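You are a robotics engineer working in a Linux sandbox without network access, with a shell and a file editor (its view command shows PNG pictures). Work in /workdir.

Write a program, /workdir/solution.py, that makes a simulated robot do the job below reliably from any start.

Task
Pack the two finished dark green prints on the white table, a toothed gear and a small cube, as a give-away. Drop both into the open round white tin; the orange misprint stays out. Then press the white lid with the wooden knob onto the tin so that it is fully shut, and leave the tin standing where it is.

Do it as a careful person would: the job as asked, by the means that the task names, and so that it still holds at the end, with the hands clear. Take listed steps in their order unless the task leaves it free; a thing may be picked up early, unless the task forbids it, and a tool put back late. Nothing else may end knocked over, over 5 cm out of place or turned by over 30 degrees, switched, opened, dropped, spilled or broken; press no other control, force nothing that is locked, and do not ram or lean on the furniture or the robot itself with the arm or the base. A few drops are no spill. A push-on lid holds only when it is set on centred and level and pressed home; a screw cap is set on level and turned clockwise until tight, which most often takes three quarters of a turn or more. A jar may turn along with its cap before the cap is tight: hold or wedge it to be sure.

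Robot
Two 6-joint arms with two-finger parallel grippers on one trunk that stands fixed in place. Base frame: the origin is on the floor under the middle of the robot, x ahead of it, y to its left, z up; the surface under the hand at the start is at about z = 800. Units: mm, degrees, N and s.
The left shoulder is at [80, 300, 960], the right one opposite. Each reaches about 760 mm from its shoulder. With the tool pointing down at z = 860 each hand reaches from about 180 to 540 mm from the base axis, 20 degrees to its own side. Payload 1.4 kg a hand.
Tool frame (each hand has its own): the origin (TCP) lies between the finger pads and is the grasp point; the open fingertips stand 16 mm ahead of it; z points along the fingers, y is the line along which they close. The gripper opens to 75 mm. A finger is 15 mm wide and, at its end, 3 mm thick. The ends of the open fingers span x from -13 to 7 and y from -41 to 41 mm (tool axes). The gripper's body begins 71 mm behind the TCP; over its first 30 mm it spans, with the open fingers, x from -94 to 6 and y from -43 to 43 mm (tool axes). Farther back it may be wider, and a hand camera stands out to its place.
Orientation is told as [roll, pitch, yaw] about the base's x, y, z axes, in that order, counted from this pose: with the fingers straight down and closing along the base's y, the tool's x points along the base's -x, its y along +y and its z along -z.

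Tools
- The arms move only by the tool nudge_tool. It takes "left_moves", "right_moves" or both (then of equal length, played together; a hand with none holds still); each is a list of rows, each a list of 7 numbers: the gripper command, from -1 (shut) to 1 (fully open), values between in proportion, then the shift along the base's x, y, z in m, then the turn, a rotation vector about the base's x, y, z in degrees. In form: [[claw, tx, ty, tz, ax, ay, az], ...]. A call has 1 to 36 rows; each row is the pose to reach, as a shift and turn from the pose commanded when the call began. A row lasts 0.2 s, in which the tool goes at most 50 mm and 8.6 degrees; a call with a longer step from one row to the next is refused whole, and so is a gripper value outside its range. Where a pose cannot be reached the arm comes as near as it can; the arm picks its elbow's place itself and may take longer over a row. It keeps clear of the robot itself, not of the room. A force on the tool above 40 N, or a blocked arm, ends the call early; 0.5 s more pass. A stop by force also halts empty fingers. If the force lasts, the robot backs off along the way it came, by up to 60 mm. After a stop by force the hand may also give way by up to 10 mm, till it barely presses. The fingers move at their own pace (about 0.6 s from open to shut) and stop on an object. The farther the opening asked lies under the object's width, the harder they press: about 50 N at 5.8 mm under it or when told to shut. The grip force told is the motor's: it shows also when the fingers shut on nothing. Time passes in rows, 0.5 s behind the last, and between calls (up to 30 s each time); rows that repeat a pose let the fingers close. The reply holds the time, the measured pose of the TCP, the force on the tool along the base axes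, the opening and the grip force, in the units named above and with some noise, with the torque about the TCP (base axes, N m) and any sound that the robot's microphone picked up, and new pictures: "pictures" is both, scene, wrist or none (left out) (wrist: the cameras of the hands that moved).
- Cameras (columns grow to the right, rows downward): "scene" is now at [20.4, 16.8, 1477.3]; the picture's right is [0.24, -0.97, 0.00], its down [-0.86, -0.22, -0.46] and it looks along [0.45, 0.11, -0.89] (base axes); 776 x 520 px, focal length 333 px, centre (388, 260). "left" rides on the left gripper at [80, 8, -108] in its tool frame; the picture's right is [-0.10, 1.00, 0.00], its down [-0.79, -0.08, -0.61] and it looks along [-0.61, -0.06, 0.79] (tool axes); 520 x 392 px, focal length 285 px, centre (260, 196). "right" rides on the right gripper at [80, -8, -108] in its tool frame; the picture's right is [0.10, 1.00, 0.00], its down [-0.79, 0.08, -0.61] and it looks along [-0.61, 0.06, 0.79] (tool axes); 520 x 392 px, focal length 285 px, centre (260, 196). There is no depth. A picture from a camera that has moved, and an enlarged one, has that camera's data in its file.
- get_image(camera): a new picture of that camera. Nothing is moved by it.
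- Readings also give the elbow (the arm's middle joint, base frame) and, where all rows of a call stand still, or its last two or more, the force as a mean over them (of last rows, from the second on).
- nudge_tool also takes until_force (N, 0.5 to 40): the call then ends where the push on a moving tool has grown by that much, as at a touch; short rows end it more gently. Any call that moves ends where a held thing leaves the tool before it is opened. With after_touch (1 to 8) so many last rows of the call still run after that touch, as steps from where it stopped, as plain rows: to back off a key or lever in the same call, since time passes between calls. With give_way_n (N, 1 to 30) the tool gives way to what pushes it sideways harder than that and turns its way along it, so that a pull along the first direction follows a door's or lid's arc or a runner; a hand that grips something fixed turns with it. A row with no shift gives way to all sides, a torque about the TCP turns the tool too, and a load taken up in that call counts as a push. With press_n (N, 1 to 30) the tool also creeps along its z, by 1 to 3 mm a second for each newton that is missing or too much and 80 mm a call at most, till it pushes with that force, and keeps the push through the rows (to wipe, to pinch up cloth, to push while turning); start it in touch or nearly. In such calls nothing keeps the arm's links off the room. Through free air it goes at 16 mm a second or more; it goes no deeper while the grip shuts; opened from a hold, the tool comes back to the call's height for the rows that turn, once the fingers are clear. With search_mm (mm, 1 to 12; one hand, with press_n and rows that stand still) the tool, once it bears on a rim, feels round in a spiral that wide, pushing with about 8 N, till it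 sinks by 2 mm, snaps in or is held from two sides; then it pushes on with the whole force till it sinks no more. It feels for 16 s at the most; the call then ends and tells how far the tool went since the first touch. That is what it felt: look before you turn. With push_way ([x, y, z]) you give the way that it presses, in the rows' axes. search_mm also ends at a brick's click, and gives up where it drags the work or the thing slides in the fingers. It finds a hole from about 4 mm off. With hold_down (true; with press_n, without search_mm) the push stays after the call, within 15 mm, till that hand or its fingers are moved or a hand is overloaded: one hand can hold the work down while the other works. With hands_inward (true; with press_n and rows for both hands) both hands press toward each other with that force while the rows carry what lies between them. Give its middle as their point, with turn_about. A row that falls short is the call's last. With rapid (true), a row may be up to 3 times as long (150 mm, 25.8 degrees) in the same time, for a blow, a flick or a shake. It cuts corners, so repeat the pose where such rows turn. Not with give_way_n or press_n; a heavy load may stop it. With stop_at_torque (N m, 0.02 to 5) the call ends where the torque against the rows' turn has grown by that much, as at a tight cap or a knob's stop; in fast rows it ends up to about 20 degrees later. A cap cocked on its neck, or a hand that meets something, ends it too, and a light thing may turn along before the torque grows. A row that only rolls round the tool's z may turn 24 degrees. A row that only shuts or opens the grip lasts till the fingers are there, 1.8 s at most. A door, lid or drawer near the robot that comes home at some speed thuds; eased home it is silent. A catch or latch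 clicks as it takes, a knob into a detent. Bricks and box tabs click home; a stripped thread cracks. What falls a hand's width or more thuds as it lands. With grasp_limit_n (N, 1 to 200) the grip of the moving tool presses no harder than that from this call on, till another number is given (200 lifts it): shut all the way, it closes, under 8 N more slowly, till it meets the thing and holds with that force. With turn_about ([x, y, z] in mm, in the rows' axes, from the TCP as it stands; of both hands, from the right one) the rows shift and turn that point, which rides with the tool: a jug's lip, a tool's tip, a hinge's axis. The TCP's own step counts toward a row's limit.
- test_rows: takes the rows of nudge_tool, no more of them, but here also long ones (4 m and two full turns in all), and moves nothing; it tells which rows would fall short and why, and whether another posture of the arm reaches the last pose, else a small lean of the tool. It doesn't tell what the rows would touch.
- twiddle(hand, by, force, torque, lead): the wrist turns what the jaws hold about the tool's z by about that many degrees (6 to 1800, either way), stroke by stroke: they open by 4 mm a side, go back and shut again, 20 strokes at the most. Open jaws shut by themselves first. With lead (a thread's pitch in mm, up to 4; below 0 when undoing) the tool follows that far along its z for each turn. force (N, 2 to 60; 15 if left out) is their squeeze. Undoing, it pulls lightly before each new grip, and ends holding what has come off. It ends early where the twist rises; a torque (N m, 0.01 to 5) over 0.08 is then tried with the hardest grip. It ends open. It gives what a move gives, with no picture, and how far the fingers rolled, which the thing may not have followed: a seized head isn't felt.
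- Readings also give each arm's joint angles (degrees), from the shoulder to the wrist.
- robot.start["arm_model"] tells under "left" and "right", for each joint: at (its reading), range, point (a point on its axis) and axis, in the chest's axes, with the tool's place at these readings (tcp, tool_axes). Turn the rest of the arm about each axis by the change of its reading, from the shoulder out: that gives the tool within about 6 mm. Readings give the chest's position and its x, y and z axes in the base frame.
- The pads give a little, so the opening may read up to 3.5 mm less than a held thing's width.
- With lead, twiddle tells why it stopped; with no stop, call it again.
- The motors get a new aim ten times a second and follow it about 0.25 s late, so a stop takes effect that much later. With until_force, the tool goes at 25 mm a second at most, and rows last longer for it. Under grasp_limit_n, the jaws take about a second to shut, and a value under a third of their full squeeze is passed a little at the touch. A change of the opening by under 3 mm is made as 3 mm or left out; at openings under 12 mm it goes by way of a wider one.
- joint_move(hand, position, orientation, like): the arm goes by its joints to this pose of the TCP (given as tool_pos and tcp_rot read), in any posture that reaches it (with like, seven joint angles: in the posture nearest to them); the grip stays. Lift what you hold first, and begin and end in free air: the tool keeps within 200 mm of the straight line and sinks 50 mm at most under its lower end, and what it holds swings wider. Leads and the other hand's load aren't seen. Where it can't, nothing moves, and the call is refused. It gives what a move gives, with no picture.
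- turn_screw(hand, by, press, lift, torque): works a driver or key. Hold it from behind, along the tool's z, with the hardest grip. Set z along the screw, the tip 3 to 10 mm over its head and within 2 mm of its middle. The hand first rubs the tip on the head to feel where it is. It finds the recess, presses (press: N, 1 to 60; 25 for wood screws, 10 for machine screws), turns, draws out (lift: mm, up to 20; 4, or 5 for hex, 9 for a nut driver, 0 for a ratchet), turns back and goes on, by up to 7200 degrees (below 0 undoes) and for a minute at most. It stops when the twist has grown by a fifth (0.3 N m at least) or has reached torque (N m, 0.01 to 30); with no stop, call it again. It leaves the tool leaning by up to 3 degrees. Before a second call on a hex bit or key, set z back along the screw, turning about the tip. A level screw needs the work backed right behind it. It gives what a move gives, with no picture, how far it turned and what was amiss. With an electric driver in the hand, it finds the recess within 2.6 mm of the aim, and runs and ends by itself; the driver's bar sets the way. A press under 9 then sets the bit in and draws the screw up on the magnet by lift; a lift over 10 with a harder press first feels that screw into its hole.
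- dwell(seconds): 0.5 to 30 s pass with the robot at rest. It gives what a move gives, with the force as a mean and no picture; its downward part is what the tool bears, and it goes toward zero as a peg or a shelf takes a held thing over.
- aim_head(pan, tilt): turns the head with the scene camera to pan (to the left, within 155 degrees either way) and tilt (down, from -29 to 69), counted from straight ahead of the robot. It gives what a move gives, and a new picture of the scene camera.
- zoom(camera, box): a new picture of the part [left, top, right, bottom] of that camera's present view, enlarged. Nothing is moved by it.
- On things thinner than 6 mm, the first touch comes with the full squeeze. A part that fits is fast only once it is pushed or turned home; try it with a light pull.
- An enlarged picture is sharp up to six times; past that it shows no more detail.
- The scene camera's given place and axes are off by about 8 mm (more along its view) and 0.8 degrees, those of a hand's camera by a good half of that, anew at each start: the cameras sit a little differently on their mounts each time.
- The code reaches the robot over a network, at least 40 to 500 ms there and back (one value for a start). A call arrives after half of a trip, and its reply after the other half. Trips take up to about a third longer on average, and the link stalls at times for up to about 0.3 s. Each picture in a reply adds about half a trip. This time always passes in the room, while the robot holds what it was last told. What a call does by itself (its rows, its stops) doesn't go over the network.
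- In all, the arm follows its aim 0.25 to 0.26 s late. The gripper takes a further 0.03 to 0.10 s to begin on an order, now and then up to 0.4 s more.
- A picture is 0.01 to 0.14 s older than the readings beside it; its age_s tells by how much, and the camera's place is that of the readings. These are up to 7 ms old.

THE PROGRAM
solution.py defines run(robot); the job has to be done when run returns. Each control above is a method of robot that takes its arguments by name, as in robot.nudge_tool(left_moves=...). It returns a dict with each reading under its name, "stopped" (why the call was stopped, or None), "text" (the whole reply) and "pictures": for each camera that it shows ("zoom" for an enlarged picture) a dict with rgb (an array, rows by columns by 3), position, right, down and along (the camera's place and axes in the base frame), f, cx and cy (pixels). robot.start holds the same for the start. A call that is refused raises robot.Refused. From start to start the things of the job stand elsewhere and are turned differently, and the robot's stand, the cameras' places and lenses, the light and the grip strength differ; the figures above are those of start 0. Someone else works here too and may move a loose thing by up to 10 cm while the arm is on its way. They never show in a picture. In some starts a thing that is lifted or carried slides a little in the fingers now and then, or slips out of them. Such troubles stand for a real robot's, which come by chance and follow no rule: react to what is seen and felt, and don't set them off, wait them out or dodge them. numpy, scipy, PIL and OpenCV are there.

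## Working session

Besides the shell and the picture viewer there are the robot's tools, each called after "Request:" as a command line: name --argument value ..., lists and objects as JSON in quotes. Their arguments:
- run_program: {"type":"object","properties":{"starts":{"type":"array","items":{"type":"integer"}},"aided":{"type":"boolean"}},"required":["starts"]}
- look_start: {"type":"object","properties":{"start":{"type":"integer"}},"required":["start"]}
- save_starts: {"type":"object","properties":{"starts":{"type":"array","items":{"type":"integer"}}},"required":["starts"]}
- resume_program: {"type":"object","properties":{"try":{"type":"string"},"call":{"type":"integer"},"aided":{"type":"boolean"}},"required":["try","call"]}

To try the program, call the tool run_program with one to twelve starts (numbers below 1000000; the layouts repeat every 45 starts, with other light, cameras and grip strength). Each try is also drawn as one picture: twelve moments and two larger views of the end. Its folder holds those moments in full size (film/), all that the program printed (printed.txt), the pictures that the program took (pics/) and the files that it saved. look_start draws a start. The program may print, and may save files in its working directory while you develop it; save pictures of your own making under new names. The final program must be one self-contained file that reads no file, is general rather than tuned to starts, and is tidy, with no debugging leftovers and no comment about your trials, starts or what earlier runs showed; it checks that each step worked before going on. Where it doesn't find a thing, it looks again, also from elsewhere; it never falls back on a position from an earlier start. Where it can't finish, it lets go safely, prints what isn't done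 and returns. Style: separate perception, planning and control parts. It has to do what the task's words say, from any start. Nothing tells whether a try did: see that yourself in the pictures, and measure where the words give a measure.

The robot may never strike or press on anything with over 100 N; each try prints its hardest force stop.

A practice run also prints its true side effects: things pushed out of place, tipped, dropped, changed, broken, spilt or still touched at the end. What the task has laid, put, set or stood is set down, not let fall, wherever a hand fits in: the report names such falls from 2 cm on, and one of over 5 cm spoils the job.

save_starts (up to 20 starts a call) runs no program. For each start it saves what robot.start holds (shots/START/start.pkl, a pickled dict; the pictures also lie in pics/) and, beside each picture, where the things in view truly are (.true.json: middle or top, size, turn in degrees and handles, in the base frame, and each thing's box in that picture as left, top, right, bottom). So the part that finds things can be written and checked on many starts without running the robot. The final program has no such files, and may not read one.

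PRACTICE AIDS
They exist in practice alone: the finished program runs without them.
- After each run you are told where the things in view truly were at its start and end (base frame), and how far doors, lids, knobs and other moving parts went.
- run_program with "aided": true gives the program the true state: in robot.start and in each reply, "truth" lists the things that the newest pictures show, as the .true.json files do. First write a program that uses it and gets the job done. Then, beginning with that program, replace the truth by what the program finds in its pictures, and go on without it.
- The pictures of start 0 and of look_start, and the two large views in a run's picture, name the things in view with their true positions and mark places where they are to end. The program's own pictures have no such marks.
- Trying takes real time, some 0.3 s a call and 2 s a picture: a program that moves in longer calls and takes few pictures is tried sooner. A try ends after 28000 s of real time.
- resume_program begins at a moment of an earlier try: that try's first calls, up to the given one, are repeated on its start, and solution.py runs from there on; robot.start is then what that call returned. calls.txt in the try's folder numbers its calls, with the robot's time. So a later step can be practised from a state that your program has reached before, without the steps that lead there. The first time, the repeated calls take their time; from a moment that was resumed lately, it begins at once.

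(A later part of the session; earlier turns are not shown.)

```bash
cd /workdir; cat src/d_control.py
```

```text
# =============================================================================
# Control
# =============================================================================

JOINT_PLAY = np.array([0.13, 0.6, 0.38, 0.25, 0.2, 0.24])     # degrees that friction holds back
JOINT_STIFFNESS = np.array([1400.0, 1400.0, 1400.0, 175.0, 175.0, 175.0])     # N mm a degree
MOST_LAG = 9.0                                                # more counts as a blocked arm
RUN_UP = np.array([0.8, -1.8, 0.0, 0.0, 1.2, 1.2])            # for joints that a descent hardly turns
FAST, SLOW, CREEP = 170.0, 60.0, 20.0                         # mm a second

# Standard deviations of a thing's pose: from afar, over it, and once that hand has seen it.
WIDE = np.array([24, 24, 24, 3, 3, 1])
ROUGH = np.array([16, 16, 8, 3, 3, 30])
CLOSE = np.array([4, 4, 4, 2, 2, 10])
ROUGH_LID = np.array([16, 16, 12, 5, 5, 1])
CLOSE_LID = np.array([4, 4, 4, 4, 4, 1])
STANDING = np.array([2.5, 2.5, 1.5, 0.5, 0.5, 1])

PRINTS = ("gear", "cube")
TABLE_MIDDLE = np.array([490.0, 20.0, TABLE_Z])
MOST_ROUNDS = 14


class Trouble(Exception):
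    """A step did not work out. The job goes on from a new look at the table."""


class Link:
    """The robot with its latest readings."""

    def __init__(self, robot):
        self.robot = robot
        self.readings = dict(robot.start)
        self.snapped = False            # the lid was heard to snap on, and not to pop off since

    def call(self, control, **arguments):
        try:
            reply = getattr(self.robot, control)(**arguments)
        except self.robot.Refused as refusal:
            raise Trouble(f"{control} was refused: {refusal}") from refusal
        self.readings.update(reply)
        heard = " ".join(line for line in reply["text"].splitlines() if line.startswith("heard"))
        if "snap" in heard or "pop" in heard:
            self.snapped = heard.rfind("snap") > heard.rfind("pop")
        return reply

    def zoom(self, camera, box):
        return self.call("zoom", camera=camera, box=box)["pictures"]["zoom"]


class Head:
    """The head with the scene camera."""

    def __init__(self, link):
        self.link = link
        self.camera = self.aim = None

    def turn_to(self, pan, tilt):
        if (pan, tilt) != self.aim:
            reply = self.link.call("aim_head", pan=pan, tilt=tilt)
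            self.camera, self.aim = Camera(reply["pictures"]["scene"]), (pan, tilt)

    def look(self, point, radius):
        return View(self.link.zoom("scene", self.camera.box(point, radius)))


class Arm:
    """An arm with its gripper and camera.

    The joints are soft and stick, so each trails its command by a lag. Moves
    take up that lag where a joint reverses, and pushes are made by adding to it.
    """

    def __init__(self, link, side):
        self.link, self.side = link, side
        self.lag = np.zeros(6)
        self.opening = MAX_OPENING
        self.holds = None               # the kind of thing in the fingers
        self.held = None                # and its pose in the tool frame
        self.camera = Camera(link.readings["pictures"][side])
        self.camera.pose = self.pose.inverse() @ self.camera.pose
        self.mount, self.mount_support = Pose(), 0.4

    @property
    def pose(self):
        angles = self.link.readings[f"{self.side}_tcp_rot"]
        return Pose(self.link.readings[f"{self.side}_tool_pos"],
                    Rotation.from_euler("xyz", angles, degrees=True).as_matrix() @ TOOL_DOWN)

    @property
    def joints(self):
        return inverse_kinematics(self.side, self.pose)[0]

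    @property
    def width(self):
        return self.link.readings[f"{self.side}_gripper_width"]

    def joint_path(self, start, goal, speed):
        return np.array([inverse_kinematics(self.side, pose)[0]
                         for pose in path(self.side, start, goal, speed)])

    def play(self, commands):
        """Run through joint commands, a row each. Raises Trouble at a stop or a lost load."""
        start = forward_kinematics(self.side, self.joints + self.lag)
        steps = [start.step_to(forward_kinematics(self.side, joints)) for joints in commands]
        rows = [[2 * self.opening / MAX_OPENING - 1, *(step[:3] / 1000).tolist(), *step[3:].tolist()]
                for step in steps + steps[-1:]]
        stopped = self.link.call("nudge_tool", **{f"{self.side}_moves": rows})["stopped"]
        self.lag = np.zeros(6) if stopped else commands[-1] - self.joints
        if self.holds and self.width < KINDS[self.holds].widths[0]:
            lost, self.holds = self.holds, None
            raise Trouble(f"the {lost} is not in the fingers")
        if stopped:
            raise Trouble(f"the {self.side} arm was stopped: {stopped}")

    def move(self, goal, speed=FAST):
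        first = joints = self.joints
        lag, commands = self.lag, []
        for ahead in self.joint_path(self.pose, goal, speed):
            lag = np.clip(lag + 3 * (ahead - joints),
                          np.minimum(lag, -JOINT_PLAY), np.maximum(lag, JOINT_PLAY))
            commands.append(ahead + lag)
            joints = ahead
        self.play(commands)
        travelled = np.minimum(np.abs(self.joints - first) / 10, 0.6)
        self.lag += travelled * (np.clip(lag, -JOINT_PLAY, JOINT_PLAY) - self.lag)

    def settle(self, goal, tolerance, speed=SLOW):
        """Move, and make up for what is missing; returns the distance that is left."""
        for _ in range(3):
            self.move(goal, speed)
            miss = self.pose.step_to(goal)
            if np.linalg.norm(miss[:3]) < tolerance and np.linalg.norm(miss[3:]) < tolerance:
                break
        return np.linalg.norm(miss[:3])

    def come_down(self, goal):
        """Reach a pose by the same run-up every time, so that friction acts alike every time."""
        top = goal.shifted(UP * 20)
        up, down = self.joint_path(self.pose, top, SLOW), self.joint_path(top, goal, CREEP)
        aside = np.concatenate([np.linspace(0, 1, len(up)) ** 2,
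                                np.maximum(np.linspace(1, -0.7, len(down)), 0)])
        self.play(np.vstack([up, down]) + self.lag + np.outer(aside, RUN_UP))

    def sink(self, depth):
        """Go on straight down; returns by how much the hand was held back."""
        goal = self.pose.shifted(-UP * depth)
        self.play(self.joint_path(self.pose, goal, CREEP) + self.lag)
        return self.pose.position[2] - goal.position[2]

    def bear(self, pose, force):
        """Push straight down at a pose with about this force; False if that is too much."""
        joints = inverse_kinematics(self.side, pose)[0]
        heights = np.array([forward_kinematics(self.side, joints + change).position[2]
                            for change in np.vstack([np.zeros(6), 0.01 * np.eye(6)])])
        give = force * np.degrees(heights[0] - heights[1:]) / 0.01 / JOINT_STIFFNESS
        command = joints + give + np.clip(4 * give, -JOINT_PLAY, JOINT_PLAY)
        if np.abs(command - self.joints).max() > MOST_LAG:
            return False
        start = self.joints + self.lag
        self.play(np.linspace(start, command, 4 + int(np.abs(command - start).max()))[1:])
        return True

    def open_to(self, opening):
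        self.opening, self.holds = min(opening, MAX_OPENING), None
        self.play([self.joints + self.lag] * 3)

    def shut_on(self, kind, thing):
        self.opening, self.holds, self.held = 0.0, kind, self.pose.inverse() @ thing
        self.play([self.joints + self.lag] * 4)
        if self.width > KINDS[kind].widths[1]:
            self.open_to(self.width + 12)
            raise Trouble(f"the fingers shut on something other than the {kind}")

    def rise(self):
        """Go up to where the way is free."""
        below = KINDS[self.holds].tip_height if self.holds else 0.0
        self.move(hover_over(self.pose, below), SLOW)

    def park(self):
        if self.pose.position[2] < 940:
            self.rise()
        if np.linalg.norm(self.pose.step_to(parking_pose(self.side))) > 15:
            self.move(parking_pose(self.side))

    @property
    def calibrated(self):
        return self.mount_support > 0.57

    def calibrate(self):
        """Find how the camera truly sits, from the image of the open fingers."""
        for attempt in range(3):
            if self.calibrated:
                break
            if attempt:
                self.move(raised(self.pose, 20), SLOW)      # for another background
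            picture = self.link.zoom(self.side, self.camera.box(UP * 5, 50))
            mount, support = camera_mount(picture, self.pose, self.width)
            if support > self.mount_support:
                self.mount, self.mount_support = mount, support

    def look(self, point, radius):
        box = self.camera.box(self.pose.inverse().apply(point), radius)
        view = View(self.link.zoom(self.side, box), self.mount)
        view.hide_gripper(self.pose, self.width)
        if self.holds in PRINTS:
            view.hide((self.pose @ self.held).apply(SHAPES[self.holds][0].points), margin=5.0)
        return view


class Lookout:
    """A hand's camera far from the work, put right by where the tin shows in it."""

    def __init__(self, arm, tin):
        self.arm = arm
        seen = tin and sight(arm.look(tin.apply(UP * 40), 130), "tin", tin, WIDE)
        self.correction = tin.unspun() @ seen.pose.unspun().inverse() if seen else Pose()

    def look(self, point, radius):
        view = self.arm.look(self.correction.inverse().apply(point), radius)
        view.pose = self.correction @ view.pose
        return view


def found(seen, kind):
    if seen is None or seen.support < LEAST_SUPPORT[kind]:
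        raise Trouble(f"the {kind} is not where it was")
    return seen.pose


class LidGauge:
    """Measures how the lid lies over the rim: from the side, and from the hand that holds it."""

    def __init__(self, holder, watcher, tin):
        self.holder, self.watcher = holder, watcher
        self.tin_from_above, self.spread = Pose(tin.position), ROUGH_LID
        view = watcher.look(tin.apply(UP * 40), 130)
        self.tin_from_side = found(sight(view, "tin", self.tin_from_above, WIDE), "tin")

    def from_side(self, expected):
        """The lid's pose over the rim, and the line of sight."""
        lid = rim_of(self.tin_from_side) @ expected
        view = self.watcher.look((lid.position + self.tin_from_side.apply(UP * 30)) / 2,
                                 62 + 3 * self.spread[0] + abs(expected.position[2]) / 2)
        lid = found(fit_lid_body(view, lid, self.spread), "lid")
        view.hide(lid.apply(LID_BODY.points), margin=1.0)
        self.tin_from_side = found(fit(view, "tin", self.tin_from_side, STANDING, reach=8.0), "tin")
        return rim_of(self.tin_from_side).inverse() @ lid, view.ray(view.project(lid.position))

    def read(self):
        """The held lid's pose over the rim."""
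        lid = self.holder.pose @ self.holder.held
        view = self.holder.look(lid.position - UP * 15, 85)
        lid = found(fit(view, "lid", lid, CLOSE_LID, reach=9.0), "lid")
        self.holder.held = self.holder.pose.inverse() @ lid
        over, side_line = self.from_side(rim_of(self.tin_from_above).inverse() @ lid)
        view.hide(lid.apply(LID_BODY.points))
        tin = fit(view, "tin", tin_below(lid, over), STANDING)
        if tin.support > 0.55 and tin.visible > 0.1:
            above = rim_of(tin.pose).inverse() @ lid
            over.position = triangulate(over.position, side_line, above.position,
                                        view.ray(view.project(lid.position)))
        self.tin_from_above, self.spread = tin_below(lid, over), CLOSE_LID
        return over

    def sits_home(self):
        """Whether the lid, once let go, lies level and all the way down."""
        lid, line = self.from_side(Pose(-UP * LID_OVERLAP))
        depth = lid.position[:2] @ line[:2] / (line[:2] @ line[:2])
        return lid.position[2] - depth * line[2] < 2 - LID_OVERLAP and angle_between(lid.axis, UP) < 3


class Job:
    """Packs the prints and shuts the tin, with a new look at the table before every step."""

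    def __init__(self, robot):
        self.link = Link(robot)
        self.head = Head(self.link)
        self.arms = {side: Arm(self.link, side) for side in SHOULDERS}
        self.layout = None
        self.packed = set()
        self.shut = False
        self.last_taken = None
        self.tries_with_grip = 0

    def holder(self):
        return next((arm for arm in self.arms.values() if arm.holds), None)

    def other(self, arm):
        return next(other for other in self.arms.values() if other is not arm)

    def step(self):
        """Look at the table and do the next thing."""
        self.survey()
        if self.holder() and self.tries_with_grip >= 2:
            return self.set_down(self.holder())
        kind = next((kind for kind in PRINTS if kind not in self.packed), "lid")
        arm = self.holder() or self.take(kind)
        self.tries_with_grip += 1
        if arm.holds == "lid":
            self.cover(arm)
        else:
            self.drop(arm)

    def park(self):
        for arm in sorted(self.arms.values(), key=lambda arm: -arm.pose.position[2]):
            arm.park()

    # --- Looking ------------------------------------------------------------------

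    def missing(self):
        accounted = {*self.layout.things, *self.packed, *(arm.holds for arm in self.arms.values())}
        return [kind for kind in KINDS if kind not in accounted]

    def viewpoints(self):
        """Bring one eye after another to bear on the table: the head, then each free hand."""
        for pan, tilt in ((0, 55), (25, 50), (-25, 60)):
            self.head.turn_to(pan, tilt)
            yield self.head
        for arm in self.arms.values():
            tin = self.layout.things.get("tin")
            post = plan_watch(arm.side, (tin.position if tin else TABLE_MIDDLE) + UP * 40, 0, (36,))
            if post and not arm.holds:
                arm.opening = MAX_OPENING
                arm.move(post)
                yield Lookout(arm, tin)
                arm.park()

    def survey(self):
        self.park()
        self.layout = Layout({}, [])
        for eye in self.viewpoints():
            self.scan(eye)
            self.packed -= set(self.layout.things)
            if not self.missing():
                return self.park()
        kind, tin = self.missing()[0], self.layout.things.get("tin")
        if (self.missing() == [self.last_taken] and kind in PRINTS
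                and green_inside(self.head.look(tin.position, 100), tin)):
            print(f"The {kind} slipped and is nowhere on the table: it counts as fallen into the tin.")
            return self.packed.add(kind)
        raise Trouble(f"the {kind} is not to be seen")

    def scan(self, eye):
        """Add to the layout what the head or a hand finds on the table."""
        things = self.layout.things
        view = eye.look(TABLE_MIDDLE, 350)
        if not things:
            self.layout.clutter = np.reshape(find_clutter(view), (-1, 4))
        lid = find_lid(view)
        tin = find_tin_under(view, lid.pose) if lid and on_tin(lid.pose) else find_tin(view)
        sightings = [lid, tin]
        if tin:
            view.hide(tin.pose.apply(TIN_RIM.points))
        sightings += [identify_print(eye.look(place, 50), place) for place in green_places(view)]
        for seen in sorted(filter(None, sightings), key=lambda seen: -seen.support):
            things.setdefault(seen.kind, seen.pose)

    def locate(self, arm, kind, spread):
        """Find a thing with a hand's camera, and move the whole layout along with it."""
        prior = self.layout.things[kind]
        middle = prior.apply(UP * KINDS[kind].height / 2)
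        view = arm.look(middle, 1.3 * KINDS[kind].radius + 3 * spread[0] + 10)
        pose = found(sight(view, kind, prior, spread), kind)
        self.layout = self.layout.shifted(pose.position - prior.position)
        self.layout.things[kind] = pose
        return pose

    # --- Taking and setting down ------------------------------------------------------

    def take(self, kind):
        grip = plan_taking(kind, self.layout)
        if grip is None:
            raise Trouble(f"no grip on the {kind} is within reach")
        arm = self.arms[grip.side]
        arm.opening = KINDS[kind].opening if arm.calibrated else MAX_OPENING
        arm.move(grip.hover)
        arm.calibrate()
        arm.opening = KINDS[kind].opening
        for spread in (ROUGH, CLOSE, CLOSE, CLOSE):
            thing = self.locate(arm, kind, spread)
            obstacles = self.layout.obstacles(but=kind)
            leans = (grip.lean,) if kind == "lid" else LEANS
            last, grip = grip, plan_grip(arm.side, kind, thing, obstacles, leans, like=grip)[0]
            if grip is None:
                raise Trouble(f"no grip on the {kind} is within reach")
            if spread is CLOSE and np.linalg.norm(last.pose.step_to(grip.pose)) < 5:
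                break
            if spread is ROUGH or (grip.heading, grip.lean) != (last.heading, last.lean):
                arm.move(grip.hover)
            way = grip.hover.position - grip.pose.position
            above = KINDS[kind].height - KINDS[kind].tip_height + 8
            arm.settle(grip.pose.shifted(way * above / way[2]), 3.0)
            if not in_sight(arm.pose, thing.apply(UP * 10), obstacles):
                break
        arm.settle(grip.pose, 2.0)
        arm.shut_on(kind, thing)
        self.last_taken, self.tries_with_grip = kind, 0
        del self.layout.things[kind]
        arm.move(grip.hover, SLOW)
        return arm

    def set_down(self, arm):
        """Stand what a hand holds on a free spot of the table."""
        reach = plan_setting_down(arm.side, arm.holds, arm.held, self.layout)
        if reach is None:
            raise Trouble(f"there is no room to set the {arm.holds} down")
        arm.move(reach.hover)
        arm.move(reach.pose.shifted(UP * 15), SLOW)
        held_back = 0.0
        while held_back < 5 and arm.pose.position[2] > reach.pose.position[2] - 25:
            held_back += arm.sink(6)
        arm.bear(arm.pose, 0)
        arm.open_to(KINDS[arm.holds].opening)
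        arm.move(reach.hover, SLOW)

    # --- Dropping a print into the tin ------------------------------------------------

    def drop(self, arm):
        kind, freeing = arm.holds, arm.width + 9
        filled = sum(KINDS[inside].height for inside in self.packed)
        deepest = TIN_HEIGHT - filled - KINDS[kind].tip_height - 9
        reach = None
        for spread in (None, ROUGH, CLOSE):
            if reach:
                arm.move(reach.hover)
                self.locate(arm, "tin", spread)
            tin = self.layout.things["tin"]
            reach = plan_drop(arm.side, tin, freeing, deepest, self.layout.obstacles(but="tin"))[0]
            if reach is None:
                return self.set_down(arm)
        goal = levelled(arm.pose, reach.pose, tin.axis)
        hover = goal.shifted(reach.hover.position - reach.pose.position)
        arm.settle(hover, 3.0)
        if arm.settle(goal, 4.0) > 10:
            raise Trouble("the hand does not get down into the tin")
        arm.open_to(freeing)
        self.packed.add(kind)
        arm.move(hover, SLOW)

    # --- Shutting the tin -------------------------------------------------------------

    def cover(self, arm):
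        tin = self.layout.things["tin"]
        rim = Pose(tin.position + UP * TIN_HEIGHT)
        reach = plan_placing(arm.side, arm.held, rim)[0]
        if reach is None:
            return self.set_down(arm)
        watcher = self.other(arm)
        post = plan_watch(watcher.side, rim.position, reach.heading)
        if post is None:
            raise Trouble("the other hand finds no place from which to watch the lid")
        arm.move(reach.hover)
        watcher.move(post)
        gauge = LidGauge(arm, watcher, tin)
        for _ in range(4):
            gap = self.centre_lid(arm, gauge)
            if arm.sink(gap + 7) < 3.5 and arm.sink(LID_OVERLAP - 7) < 5:
                break
            arm.move(arm.pose.shifted(UP * 20), SLOW)
        else:
            raise Trouble("the lid does not go over the rim")
        try:
            self.press_lid(arm)
        finally:
            arm.open_to(arm.width + 11)
        arm.rise()
        self.shut = self.link.snapped and gauge.sits_home()
        if not self.shut:
            raise Trouble("the lid is not fully shut")

    def centre_lid(self, arm, gauge):
        """Bring the lid level and centred close over the rim; returns the gap that is left."""
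        lid = gauge.read()
        for attempt in range(8):
            foot = (arm.pose @ arm.held).position
            gap = 12.0 if lid.position[2] > 25 or angle_between(lid.axis, UP) > 3 else 6.0
            goal = Pose(foot + UP * gap - lid.position, turn_onto(lid.axis, UP)) @ arm.pose.shifted(-foot)
            if reach_margin(arm.side, goal) < 0:
                raise Trouble("the lid cannot be held level over the tin")
            if attempt == 0:
                arm.move(goal.shifted(UP * 4), SLOW)
            for _ in range(2):
                arm.come_down(goal)
                if level_distance(arm.pose.position, goal.position) < 0.6:
                    break
            lid = gauge.read()
            if (np.hypot(*lid.position[:2]) < 0.6 + 0.1 * attempt and lid.position[2] < 10
                    and angle_between(lid.axis, UP) < 1 + 0.15 * attempt):
                break
        return lid.position[2]

    def press_lid(self, arm):
        """Press harder and harder until the lid snaps home, then ease off without pulling."""
        seat = arm.pose
        for force in range(2, 31):
            if self.link.snapped or not arm.bear(seat, force):
                break
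        arm.bear(arm.pose, 0.7)

    # --- The end ----------------------------------------------------------------------

    def finish(self):
        """Let go of what is still held, take the hands clear and tell what is not done."""
        try:
            if self.holder():
                self.set_down(self.holder())
            self.park()
        except Trouble as trouble:
            print(f"While letting go: {trouble}.")
        undone = [f"the {kind} is not in the tin" for kind in PRINTS if kind not in self.packed]
        undone += [] if self.shut else ["the tin is not shut"]
        print(f"Not done: {', '.join(undone)}." if undone else "Both prints are packed and the tin is shut.")


def levelled(tool, goal, upright):
    """Where the tool must go for a goal seen by its camera, to which `upright` looks upright."""
    way = turn_onto(upright, UP) @ (goal.position - tool.position)
    return Pose(tool.position + way, goal.axes)


def run(robot):
    job = Job(robot)
    for _ in range(MOST_ROUNDS):
        try:
            job.step()
        except Trouble as trouble:
            print(f"Trying again: {trouble}.")
        if job.shut:
            break
    job.finish()
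```

```bash
cd /workdir; cat src/b_perception.py
```

```text
# =============================================================================
# Perception
# =============================================================================

@dataclass
class Part:
    """A convex piece of a thing, and how its outline shows in a picture."""
    points: np.ndarray
    samples: int
    channel: str = "grey"
    outward: int = 0        # sign of the channel's step across the outline; 0: either


def chamfered_block(half_width, height, chamfer):
    """The corners of a square block whose upright edges are cut off."""
    return np.array([(sx * x, sy * y, z) for sx, sy, z in product((-1, 1), (-1, 1), (0, height))
                     for x, y in permutations((half_width, half_width - chamfer))])


TIN_RIM = Part(lathe((TIN_RADIUS - 0.3, TIN_HEIGHT)), 70)
TIN_BODY = Part(lathe((TIN_RADIUS, 0), (TIN_RADIUS, TIN_HEIGHT)), 110)
LID_BODY = Part(lathe((47.3, 0), (LID_RADIUS, 1), (47.3, 15.5), (46, 18.5), (43, 21), (6, 28)), 130)
LID_KNOB = Part(lathe((8, 34), (10, 36), (KNOB_RADIUS, KNOB_Z), (10.2, 40.5), (8.6, 42.6),
                      (5, 44), count=36), 36, "wood", -1)
SHAPES = {
    "tin": [TIN_RIM, TIN_BODY],
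    "lid": [LID_BODY, LID_KNOB],
    "gear": [Part(lathe((16.0, 0), (16.0, 10.3)), 40, "bold", 1),        # the teeth's tips
             Part(lathe((11.15, 11)), 30, "bold", -1),                   # the pale ring on top
             Part(lathe((9.6, 11)), 30, "bold", 1)],
    "cube": [Part(chamfered_block(11.0, 19.3, 2.0), 80, "bold", 1)],
}
LEAST_SUPPORT = {"tin": 0.55, "lid": 0.4, "gear": 0.28, "cube": 0.4}
FINGER_END = ((14.2, -4.3, 2.45), (-8.4, -22.5, 6.6))    # z, x of the far edge, thickness


class Camera:
    """The pinhole camera of a picture; `mount` corrects its told pose."""

    def __init__(self, picture, mount=Pose()):
        axes = np.column_stack([picture[key] for key in ("right", "down", "along")])
        self.pose = Pose(picture["position"], Rotation.from_matrix(axes).as_matrix()) @ mount
        self.f = picture["f"]
        self.centre = np.array([picture["cx"], picture["cy"]])
        self.size = np.array(picture["rgb"].shape[1::-1])

    def project(self, points):
        local = (np.asarray(points) - self.pose.position) @ self.pose.axes
        return self.centre + self.f * local[..., :2] / np.maximum(local[..., 2:], 1.0)

    def ray(self, pixel):
        direction = self.pose.axes @ [*((pixel - self.centre) / self.f), 1.0]
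        return direction / np.linalg.norm(direction)

    def at_height(self, pixel, z):
        ray = self.ray(pixel)
        return self.pose.position + ray * (z - self.pose.position[2]) / min(ray[2], -1e-3)

    def scale(self, point):
        """Pixels per mm at a point."""
        return self.f / max((point - self.pose.position) @ self.pose.axis, 1.0)

    def box(self, point, radius):
        """The part of the picture, in its own proportions, that shows a ball round a point."""
        half = self.size * np.clip(radius * self.scale(point) / self.size[1], 1 / 12, 1 / 2)
        middle = np.clip(self.project(point), half, self.size - half)
        return [round(edge) for edge in (*(middle - half), *(middle + half))]


class View(Camera):
    """A white-balanced picture, and the parts of it that are hidden."""

    def __init__(self, picture, mount=Pose()):
        super().__init__(picture, mount)
        rgb = cv2.GaussianBlur(picture["rgb"].astype(np.float32), (0, 0), 0.7)
        whiteness = rgb.min(axis=2)
        self.colour = rgb / (np.median(rgb[whiteness >= np.percentile(whiteness, 70)], axis=0) + 1)
        red, _, blue = cv2.split(self.colour)
        grey = np.log(self.colour.mean(axis=2) + 0.1)
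        self.channels = {"grey": grey,
                         "bold": 0.3 * grey,          # here only strong edges count
                         "wood": (red - blue) / (red + blue + 0.1)}
        self.hidden = np.zeros(whiteness.shape, np.uint8)

    def sample(self, image, pixels, order=1):
        return map_coordinates(image, [pixels[..., 1] - 0.5, pixels[..., 0] - 0.5],
                               order=order, mode="nearest")

    def shows(self, pixels):
        inside = ((pixels > 2) & (pixels < self.size - 2)).all(axis=-1)
        return inside & (self.sample(self.hidden, pixels, order=0) == 0)

    def cover(self, points, margin=0.0):
        """Mask of the convex body with these points, grown by a margin in mm."""
        mask = np.zeros_like(self.hidden)
        hull = cv2.convexHull(np.clip(self.project(points), -5000, 5000).astype(np.int32))
        cv2.fillConvexPoly(mask, hull, 1)
        width = int(min(2 * margin * self.scale(points.mean(axis=0)), 60))
        if width > 0:
            cv2.polylines(mask, [hull], True, 1, width)
        return mask

    def hide(self, points, margin=1.5):
        self.hidden |= self.cover(points, margin)

    def hide_gripper(self, tool, opening):
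        for side in (-1, 1):
            self.hide(tool.apply(finger_section(side, opening, 0) + finger_section(side, opening, 75)))
        self.hide(tool.apply(list(product((6, -94), (-70, 70), (-58, -90)))))


# --- Fitting a known shape to the edges in a picture --------------------------

@dataclass
class Sighting:
    """A fitted thing: its pose (origin in the middle of its foot) and how well it fits."""
    kind: str
    pose: Pose
    support: float          # share of the visible outline that lies on edges
    visible: float          # share of the outline that is in sight


def outline(view, part, pose):
    """Evenly spaced points on a part's outline, and its outward normals in the picture."""
    points = pose.apply(part.points)
    order = cv2.convexHull(view.project(points).astype(np.float32), returnPoints=False)[:, 0]
    points = points[np.append(order, order[0])]
    sides = np.diff(view.project(points), axis=0)
    lengths = np.linalg.norm(sides, axis=1) + 1e-9
    run = np.concatenate([[0], np.cumsum(lengths)])
    stations = (np.arange(part.samples) + 0.5) * run[-1] / part.samples
    side = np.searchsorted(run, stations) - 1
    share = ((stations - run[side]) / lengths[side])[:, None]
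    normals = sides[side, ::-1] * [1, -1] / lengths[side, None]
    return points[side] * (1 - share) + points[side + 1] * share, normals


def edges_across(view, part, pixels, normals, reach, keep=4):
    """Offsets and weights (0 to 1) of the strongest edges along each normal."""
    offsets = np.arange(-reach - 2, reach + 2.01, 0.5)
    across = pixels[:, None] + normals[:, None] * offsets[:, None]
    along = normals[:, None, ::-1] * [1, -1]
    image = view.channels[part.channel]
    profile = np.mean([view.sample(image, across + along * k) for k in (-2, -1, 0, 1, 2)], axis=0)
    slope = 2 * gaussian_filter1d(profile, 1.5, axis=1, order=1, mode="nearest")
    slope = np.abs(slope) if part.outward == 0 else slope * part.outward
    before, here, after = slope[:, :-2], slope[:, 1:-1], slope[:, 2:]
    peaks = np.where((here > before) & (here >= after) & view.shows(across[:, 1:-1]),
                     np.maximum(here, 0), 0)
    best = np.argsort(-peaks, axis=1)[:, :keep]
    fine = 0.25 * (before - after) / np.minimum(before - 2 * here + after, -1e-9)
    strength = np.take_along_axis(peaks, best, axis=1)
    position = np.take_along_axis(offsets[1:-1] + np.clip(fine, -0.5, 0.5), best, axis=1)
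    return position, strength ** 1.5 / (strength ** 1.5 + 0.014 ** 1.5)


def edge_constraints(view, shape, pose, reach):
    """For each visible outline point: how it moves with a step of the pose, and edges near it."""
    moves, offsets, weights = [], [], []
    for part in shape:
        points, normals = outline(view, part, pose)
        seen = view.shows(view.project(points))
        points, normals = points[seen], normals[seen]
        pixels = view.project(points)
        arms = np.radians(points - pose.position)
        steps = list(np.eye(3)) + [np.cross(axis, arms) for axis in np.eye(3)]
        moves.append(np.column_stack([((view.project(points + 0.01 * step) - pixels) * normals)
                                      .sum(axis=1) / 0.01 for step in steps]))
        found = edges_across(view, part, pixels, normals, reach)
        offsets.append(found[0])
        weights.append(found[1])
    return np.vstack(moves), np.vstack(offsets), np.vstack(weights)


def best_step(moves, offsets, weights, drift, tolerance):
    """The step that lays most of an outline on edges, by random sampling and reweighting.

    Steps are counted in standard deviations of the prior, from which the pose
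    has already drifted by `drift`. Returns the step and each point's match.
    """
    rng = np.random.default_rng(0)
    count, prior = len(moves), np.eye(6) * tolerance ** 2

    def match(steps):
        misses = offsets - (steps @ moves.T)[..., None]
        return weights * np.exp(-0.5 * (misses / tolerance) ** 2)

    def merit(steps):
        return match(steps).max(axis=-1).sum(axis=-1) - 0.5 * ((steps + drift) ** 2).sum(axis=-1)

    def solve(rows, targets, trust):
        weighted = np.swapaxes(rows * trust[..., None], -1, -2)
        return np.linalg.solve(weighted @ rows + prior,
                               weighted @ targets[..., None] - (prior @ drift)[:, None])[..., 0]

    chances = (weights ** 3).ravel() + 1e-9
    picks = rng.choice(chances.size, (800, 6), p=chances / chances.sum())
    steps = solve(moves[picks // weights.shape[1]], offsets.ravel()[picks], np.ones(picks.shape))
    steps = np.vstack([steps[np.argsort(-merit(steps))[:24]], np.zeros(6)])
    for _ in range(8):
        matches = match(steps)
        steps = solve(moves[None], offsets[np.arange(count), matches.argmax(axis=-1)],
                      matches.max(axis=-1))
    step = steps[np.argmax(merit(steps))]
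    return step, match(step).max(axis=-1)


def fit(view, kind, prior, spread, start=None, reach=5.0, shape=None):
    """Fit a shape's outline to the picture.

    `spread` is the uncertainty of the prior pose (three shifts, three turns);
    edges are sought up to `reach` mm from the outline at the start pose.
    """
    shape, pose = shape or SHAPES[kind], start or prior
    spread = np.asarray(spread, float)
    scale = view.scale(pose.position)
    tolerance = max(0.8, 0.35 * scale)
    for millimetres, slack in ((reach, 2.0), (reach / 2, 1.4), (1.5, 1.0)):
        moves, offsets, weights = edge_constraints(view, shape, pose,
                                                   int(np.clip(millimetres * scale, 3, 60)))
        if len(moves) < 15:
            return Sighting(kind, pose, 0.0, 0.0)
        step, matches = best_step(moves * spread, offsets, weights,
                                  prior.step_to(pose) / spread, slack * tolerance)
        pose = pose.stepped(step * spread)
    return Sighting(kind, pose, float(matches.mean()),
                    len(moves) / sum(part.samples for part in shape))


def best_of(sightings):
    return max(sightings, key=lambda seen: seen.support * np.sqrt(seen.visible), default=None)


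# --- Colour blobs ---------------------------------------------------------------

@dataclass
class Blob:
    mask: np.ndarray
    pixel: np.ndarray
    area: int


def blobs(view, mask):
    mask = cv2.morphologyEx((mask & (view.hidden == 0)).astype(np.uint8), cv2.MORPH_CLOSE,
                            np.ones((3, 3), np.uint8))
    count, labels, stats, centres = cv2.connectedComponentsWithStats(mask)
    largest = 1 + np.argsort(-stats[1:, cv2.CC_STAT_AREA])[:30]
    return [Blob(labels == k, centres[k] + 0.5, stats[k, cv2.CC_STAT_AREA]) for k in largest]


def green_blobs(view):
    red, green, blue = cv2.split(view.colour)
    return blobs(view, ((green - red) / (green + red + 0.1) > 0.14) & (blue < 1.08 * green))


def wood_blobs(view):
    red, green, _ = cv2.split(view.colour)
    return blobs(view, (view.channels["wood"] > 0.17) & (green > 0.5 * red) & (green < 0.92 * red))


def orange_blobs(view):
    red, green, _ = cv2.split(view.colour)
    return blobs(view, (view.channels["wood"] > 0.35) & (green < 0.48 * red))


def placed_blobs(view, found, z, areas):
    """The blobs with a plausible area (mm squared) if they lie at height z, with their places."""
    places = [(blob, view.at_height(blob.pixel, z)) for blob in found]
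    return [(blob, place) for blob, place in places
            if areas[0] < blob.area / view.scale(place) ** 2 < areas[1]]


def blobs_near(view, found, point, distance):
    return [blob for blob, place in placed_blobs(view, found, point[2], (100, 1600))
            if level_distance(place, point) < distance]


def in_work_area(place):
    return all(low < value < high for value, (low, high) in zip(place, WORK_AREA))


# --- The things -----------------------------------------------------------------

def fit_print(view, blob, kind, prior, spread):
    """Fit a gear or a cube, starting from a green blob on it."""
    height = 0.75 * SHAPES[kind][0].points[:, 2].max()
    place = view.at_height(blob.pixel, prior.position[2] + height) - prior.axis * height
    starts = [Pose(place, prior.axes @ turn(UP * yaw))
              for yaw in ((-30, -15, 0, 15, 30, 45) if kind == "cube" else (0,))]
    return best_of([fit(view, kind, Pose(prior.position, start.axes), spread, start, reach=7.0)
                    for start in starts])


def fit_lid(view, knob, prior, spread):
    """Fit the lid, starting from the blob of its knob."""
    eye, ray = view.pose.position, view.ray(knob.pixel)
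    distance = np.linalg.norm(view.at_height(knob.pixel, prior.apply(UP * KNOB_Z)[2]) - eye)
    starts = [Pose(eye + ray * (distance + k * spread[2]) - prior.axis * KNOB_Z, prior.axes)
              for k in ((-2, 0, 2) if spread[2] > 3 else (0,))]
    return best_of([fit(view, "lid", prior, spread, start, reach=6.0) for start in starts])


def grid(xs, ys, zs=(0.0,)):
    return np.stack(np.meshgrid(xs, ys, zs), axis=-1).reshape(-1, 3)


def shifts_round(view, pose, spread):
    """Shifts that cover three standard deviations across the line of sight and one along it."""
    across = np.arange(-3, 3.01, min(0.5, 3.0 / spread[0])) * spread[0]
    sight_line = view.ray(view.project(pose.position))
    return grid(across, across, (-spread[0], 0, spread[0])) @ turn_onto(UP, sight_line).T


def edge_rises(view, part, pose, shifts):
    """Points on a part's outline, and for each shift how steeply the grey rises outward there."""
    scale = view.scale(pose.position)
    grey = cv2.GaussianBlur(view.channels["grey"], (0, 0), 1.5 * scale)
    slope_v, slope_u = np.gradient(grey * scale)
    points, normals = (values[::2] for values in outline(view, part, pose))
    pixels = view.project(points + shifts[:, None])
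    rises = (view.sample(slope_u, pixels, order=0) * normals[:, 0]
             + view.sample(slope_v, pixels, order=0) * normals[:, 1])
    return points, rises * view.shows(pixels)


def best_places(pose, shifts, merit, count):
    """The pose after each of the few best shifts that lie well apart."""
    places = []
    for _ in range(count):
        best = shifts[np.argmax(merit)]
        places.append(pose.shifted(best))
        merit = np.where(np.linalg.norm(shifts - best, axis=1) < 18, -1, merit)
    return places


def rim_places(view, pose, shifts, count):
    """The few shifts of the tin's pose that best lay its rim on edges.

    The far half of the rim is dark on its inner side; below the near half is the white wall.
    """
    points, rises = edge_rises(view, TIN_RIM, pose, shifts)
    near = (points - pose.position)[:, :2] @ (view.pose.position - pose.position)[:2] > 0
    rises = np.where(near, np.abs(rises), np.maximum(rises, 0))
    merit = (rises / (rises + 0.15)).sum(axis=1)
    wall = view.project(points[near] - UP * TIN_HEIGHT / 3 + shifts[:, None])
    whiteness = view.sample(view.colour.min(axis=2), wall, order=0)
    merit *= 1 - ((whiteness < 0.2) & view.shows(wall)).mean(axis=1)
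    return best_places(pose, shifts, merit, count)


def fit_tin(view, prior, spread):
    """Fit the tin, starting from the likely places of its rim."""
    starts = [prior, *rim_places(view, prior, shifts_round(view, prior, spread), 4)]
    return best_of([fit(view, "tin", prior, spread, start) for start in starts])


def fit_lid_body(view, prior, spread):
    """Fit the lid without its knob, which fingers may hide."""
    shifts = shifts_round(view, prior, spread)
    rises = np.abs(edge_rises(view, LID_BODY, prior, shifts)[1])
    merit = (rises / (rises + 0.05)).sum(axis=1)
    return best_of([fit(view, "lid", prior, spread, start, shape=[LID_BODY])
                    for start in [prior, *best_places(prior, shifts, merit, 4)]])


def sight(view, kind, prior, spread):
    """Find a thing within about three standard deviations of a pose; None if it is not there."""
    distance = 3 * spread[0] + 10
    if kind == "tin":
        fits = [fit_tin(view, prior, spread)]
    elif kind == "lid":
        fits = [fit_lid(view, knob, prior, spread)
                for knob in blobs_near(view, wood_blobs(view), prior.apply(UP * KNOB_Z), distance)]
    else:
        fits = [fit_print(view, blob, kind, prior, spread)
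                for blob in blobs_near(view, green_blobs(view), prior.apply(UP * 8), distance)]
    if distance < 25:       # so near, no colour is needed, which shade may swallow
        fits.append(fit(view, kind, prior, spread, reach=9.0))
    seen = best_of(fits)
    return seen if seen and seen.support > LEAST_SUPPORT[kind] else None


def camera_mount(picture, tool, opening):
    """The correction to a hand camera's told pose that lays the fingertips on their image.

    Also returns the support of that fit, which is 0.7 before a clear background.
    """
    view = View(picture)
    shape = [Part(np.array([(x, side * (opening / 2 + y), z - FINGERTIP_Z)
                            for z, back, thickness in FINGER_END
                            for x in (6.8, back) for y in (0.0, thickness)]), 60, "grey", 1)
             for side in (-1, 1)]
    tips = tool @ Pose(UP * FINGERTIP_Z)
    seen = fit(view, "fingers", tips, [4, 4, 4, 0.5, 0.5, 0.5], reach=14.0, shape=shape)
    return view.pose.inverse() @ tips @ seen.pose.inverse() @ view.pose, seen.support


# --- The lid over the tin -------------------------------------------------------

def rim_of(tin):
    return tin.unspun() @ Pose(UP * TIN_HEIGHT)


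def tin_below(lid, over_rim):
    """The tin's pose, given the lid's and how that lies over the rim."""
    axes = turn_onto(UP, turn_onto(over_rim.axis, UP) @ lid.axis)
    return Pose(lid.position - axes @ (over_rim.position + UP * TIN_HEIGHT), axes)


def triangulate(side, side_line, above, above_line):
    """Join two measures of the lid's offset, each taken along a line of sight.

    The side view is sure of all but depth; the view from above only of left and right.
    """
    across = np.cross(above_line, UP) / np.linalg.norm(above_line[:2])
    side_weight = np.eye(3) - 0.98 * np.outer(side_line, side_line)
    above_weight = np.outer(across, across)
    return np.linalg.solve(side_weight + above_weight, side_weight @ side + above_weight @ above)


# --- The whole table ------------------------------------------------------------

ON_TABLE = (6, 6, 5, 1, 1, 1)
ON_TIN = (6, 6, 6, 4, 4, 1)
ANY_YAW = (8, 8, 3, 1, 1, 30)


def on_table(view, seen):
    """A sighting slid along its line of sight until it stands upright on the table."""
    place = view.at_height(view.project(seen.pose.position), TABLE_Z)
    upright = turn_onto(seen.pose.axis, UP) @ seen.pose.axes
    return Sighting(seen.kind, Pose(place, upright), seen.support, seen.visible)


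def find_tin(view):
    (x0, x1), (y0, y1) = WORK_AREA
    middle = Pose(((x0 + x1) / 2, (y0 + y1) / 2, TABLE_Z))
    shifts = grid(np.arange(x0, x1, 4), np.arange(y0, y1, 4), [TABLE_Z]) - middle.position
    seen = best_of([fit(view, "tin", place, ON_TABLE) for place in rim_places(view, middle, shifts, 6)])
    return on_table(view, seen) if seen.support > 0.5 and seen.visible > 0.5 else None


def find_lid(view):
    """The lid, which lies on the table or else on top of the tin."""
    knobs = placed_blobs(view, wood_blobs(view), TABLE_Z + KNOB_Z, (120, 1000))
    seen = best_of([fit_lid(view, knob, Pose(view.at_height(knob.pixel, z + KNOB_Z) - UP * KNOB_Z), spread)
                    for knob, place in knobs if in_work_area(place)
                    for z, spread in ((TABLE_Z, ON_TABLE), (TABLE_Z + 53, ON_TIN))])
    if seen is None or seen.support < LEAST_SUPPORT["lid"]:
        return None
    return seen if on_tin(seen.pose) else on_table(view, seen)


def on_tin(lid):
    return lid.position[2] > TABLE_Z + TIN_HEIGHT / 2


def find_tin_under(view, lid):
    view.hide(lid.apply(LID_BODY.points))
    seen = fit(view, "tin", Pose((*lid.position[:2], TABLE_Z)), (15, 15, 5, 1, 1, 1), reach=30.0)
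    return on_table(view, seen) if seen.support > 0.4 else None


def green_places(view):
    """Where there is something green on the table, of about a print's size."""
    found = placed_blobs(view, green_blobs(view), TABLE_Z + 10, (25, 1600))
    return [place for _, place in found if in_work_area(place)]


def green_inside(view, tin):
    """Whether something green shows in the tin's opening."""
    opening = view.cover(tin.apply(TIN_RIM.points)) > 0
    return any((blob.mask & opening).sum() > 20 * view.scale(tin.position) ** 2
               for blob in green_blobs(view))


def identify_print(view, place):
    """Tell whether the green thing at a place is the gear or the cube, and how it lies."""
    found = placed_blobs(view, green_blobs(view), TABLE_Z + 10, (25, 1600))
    found = [blob for blob, at in found if level_distance(at, place) < 25]
    if not found:
        return None
    prior = Pose((*place[:2], TABLE_Z))
    seen = best_of([fit_print(view, found[0], kind, prior, ANY_YAW) for kind in ("gear", "cube")])
    return on_table(view, seen) if seen.support > 0.25 else None


def find_clutter(view):
    """Misprints and the cloth's hem, as upright cylinders: x, y, radius, top."""
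    clutter = [(*place[:2], 17.0, TABLE_Z + 16)
               for _, place in placed_blobs(view, orange_blobs(view), TABLE_Z + 8, (60, 1500))]
    red, green, blue = cv2.split(view.colour)
    cloth = blobs(view, (view.channels["wood"] < -0.15) & (blue > 1.2 * green) & (blue > 0.2))
    for blob, place in placed_blobs(view, cloth, TABLE_Z, (3000, np.inf)):
        hem = max(cv2.findContours(blob.mask.astype(np.uint8), cv2.RETR_EXTERNAL,
                                   cv2.CHAIN_APPROX_NONE)[0], key=len)[:, 0]
        clutter += [(*view.at_height(pixel, TABLE_Z + 3)[:2], 3.0, TABLE_Z + 6)
                    for pixel in hem[::max(1, int(14 * view.scale(place)))]]
    return [thing for thing in clutter if in_work_area(thing)]
```

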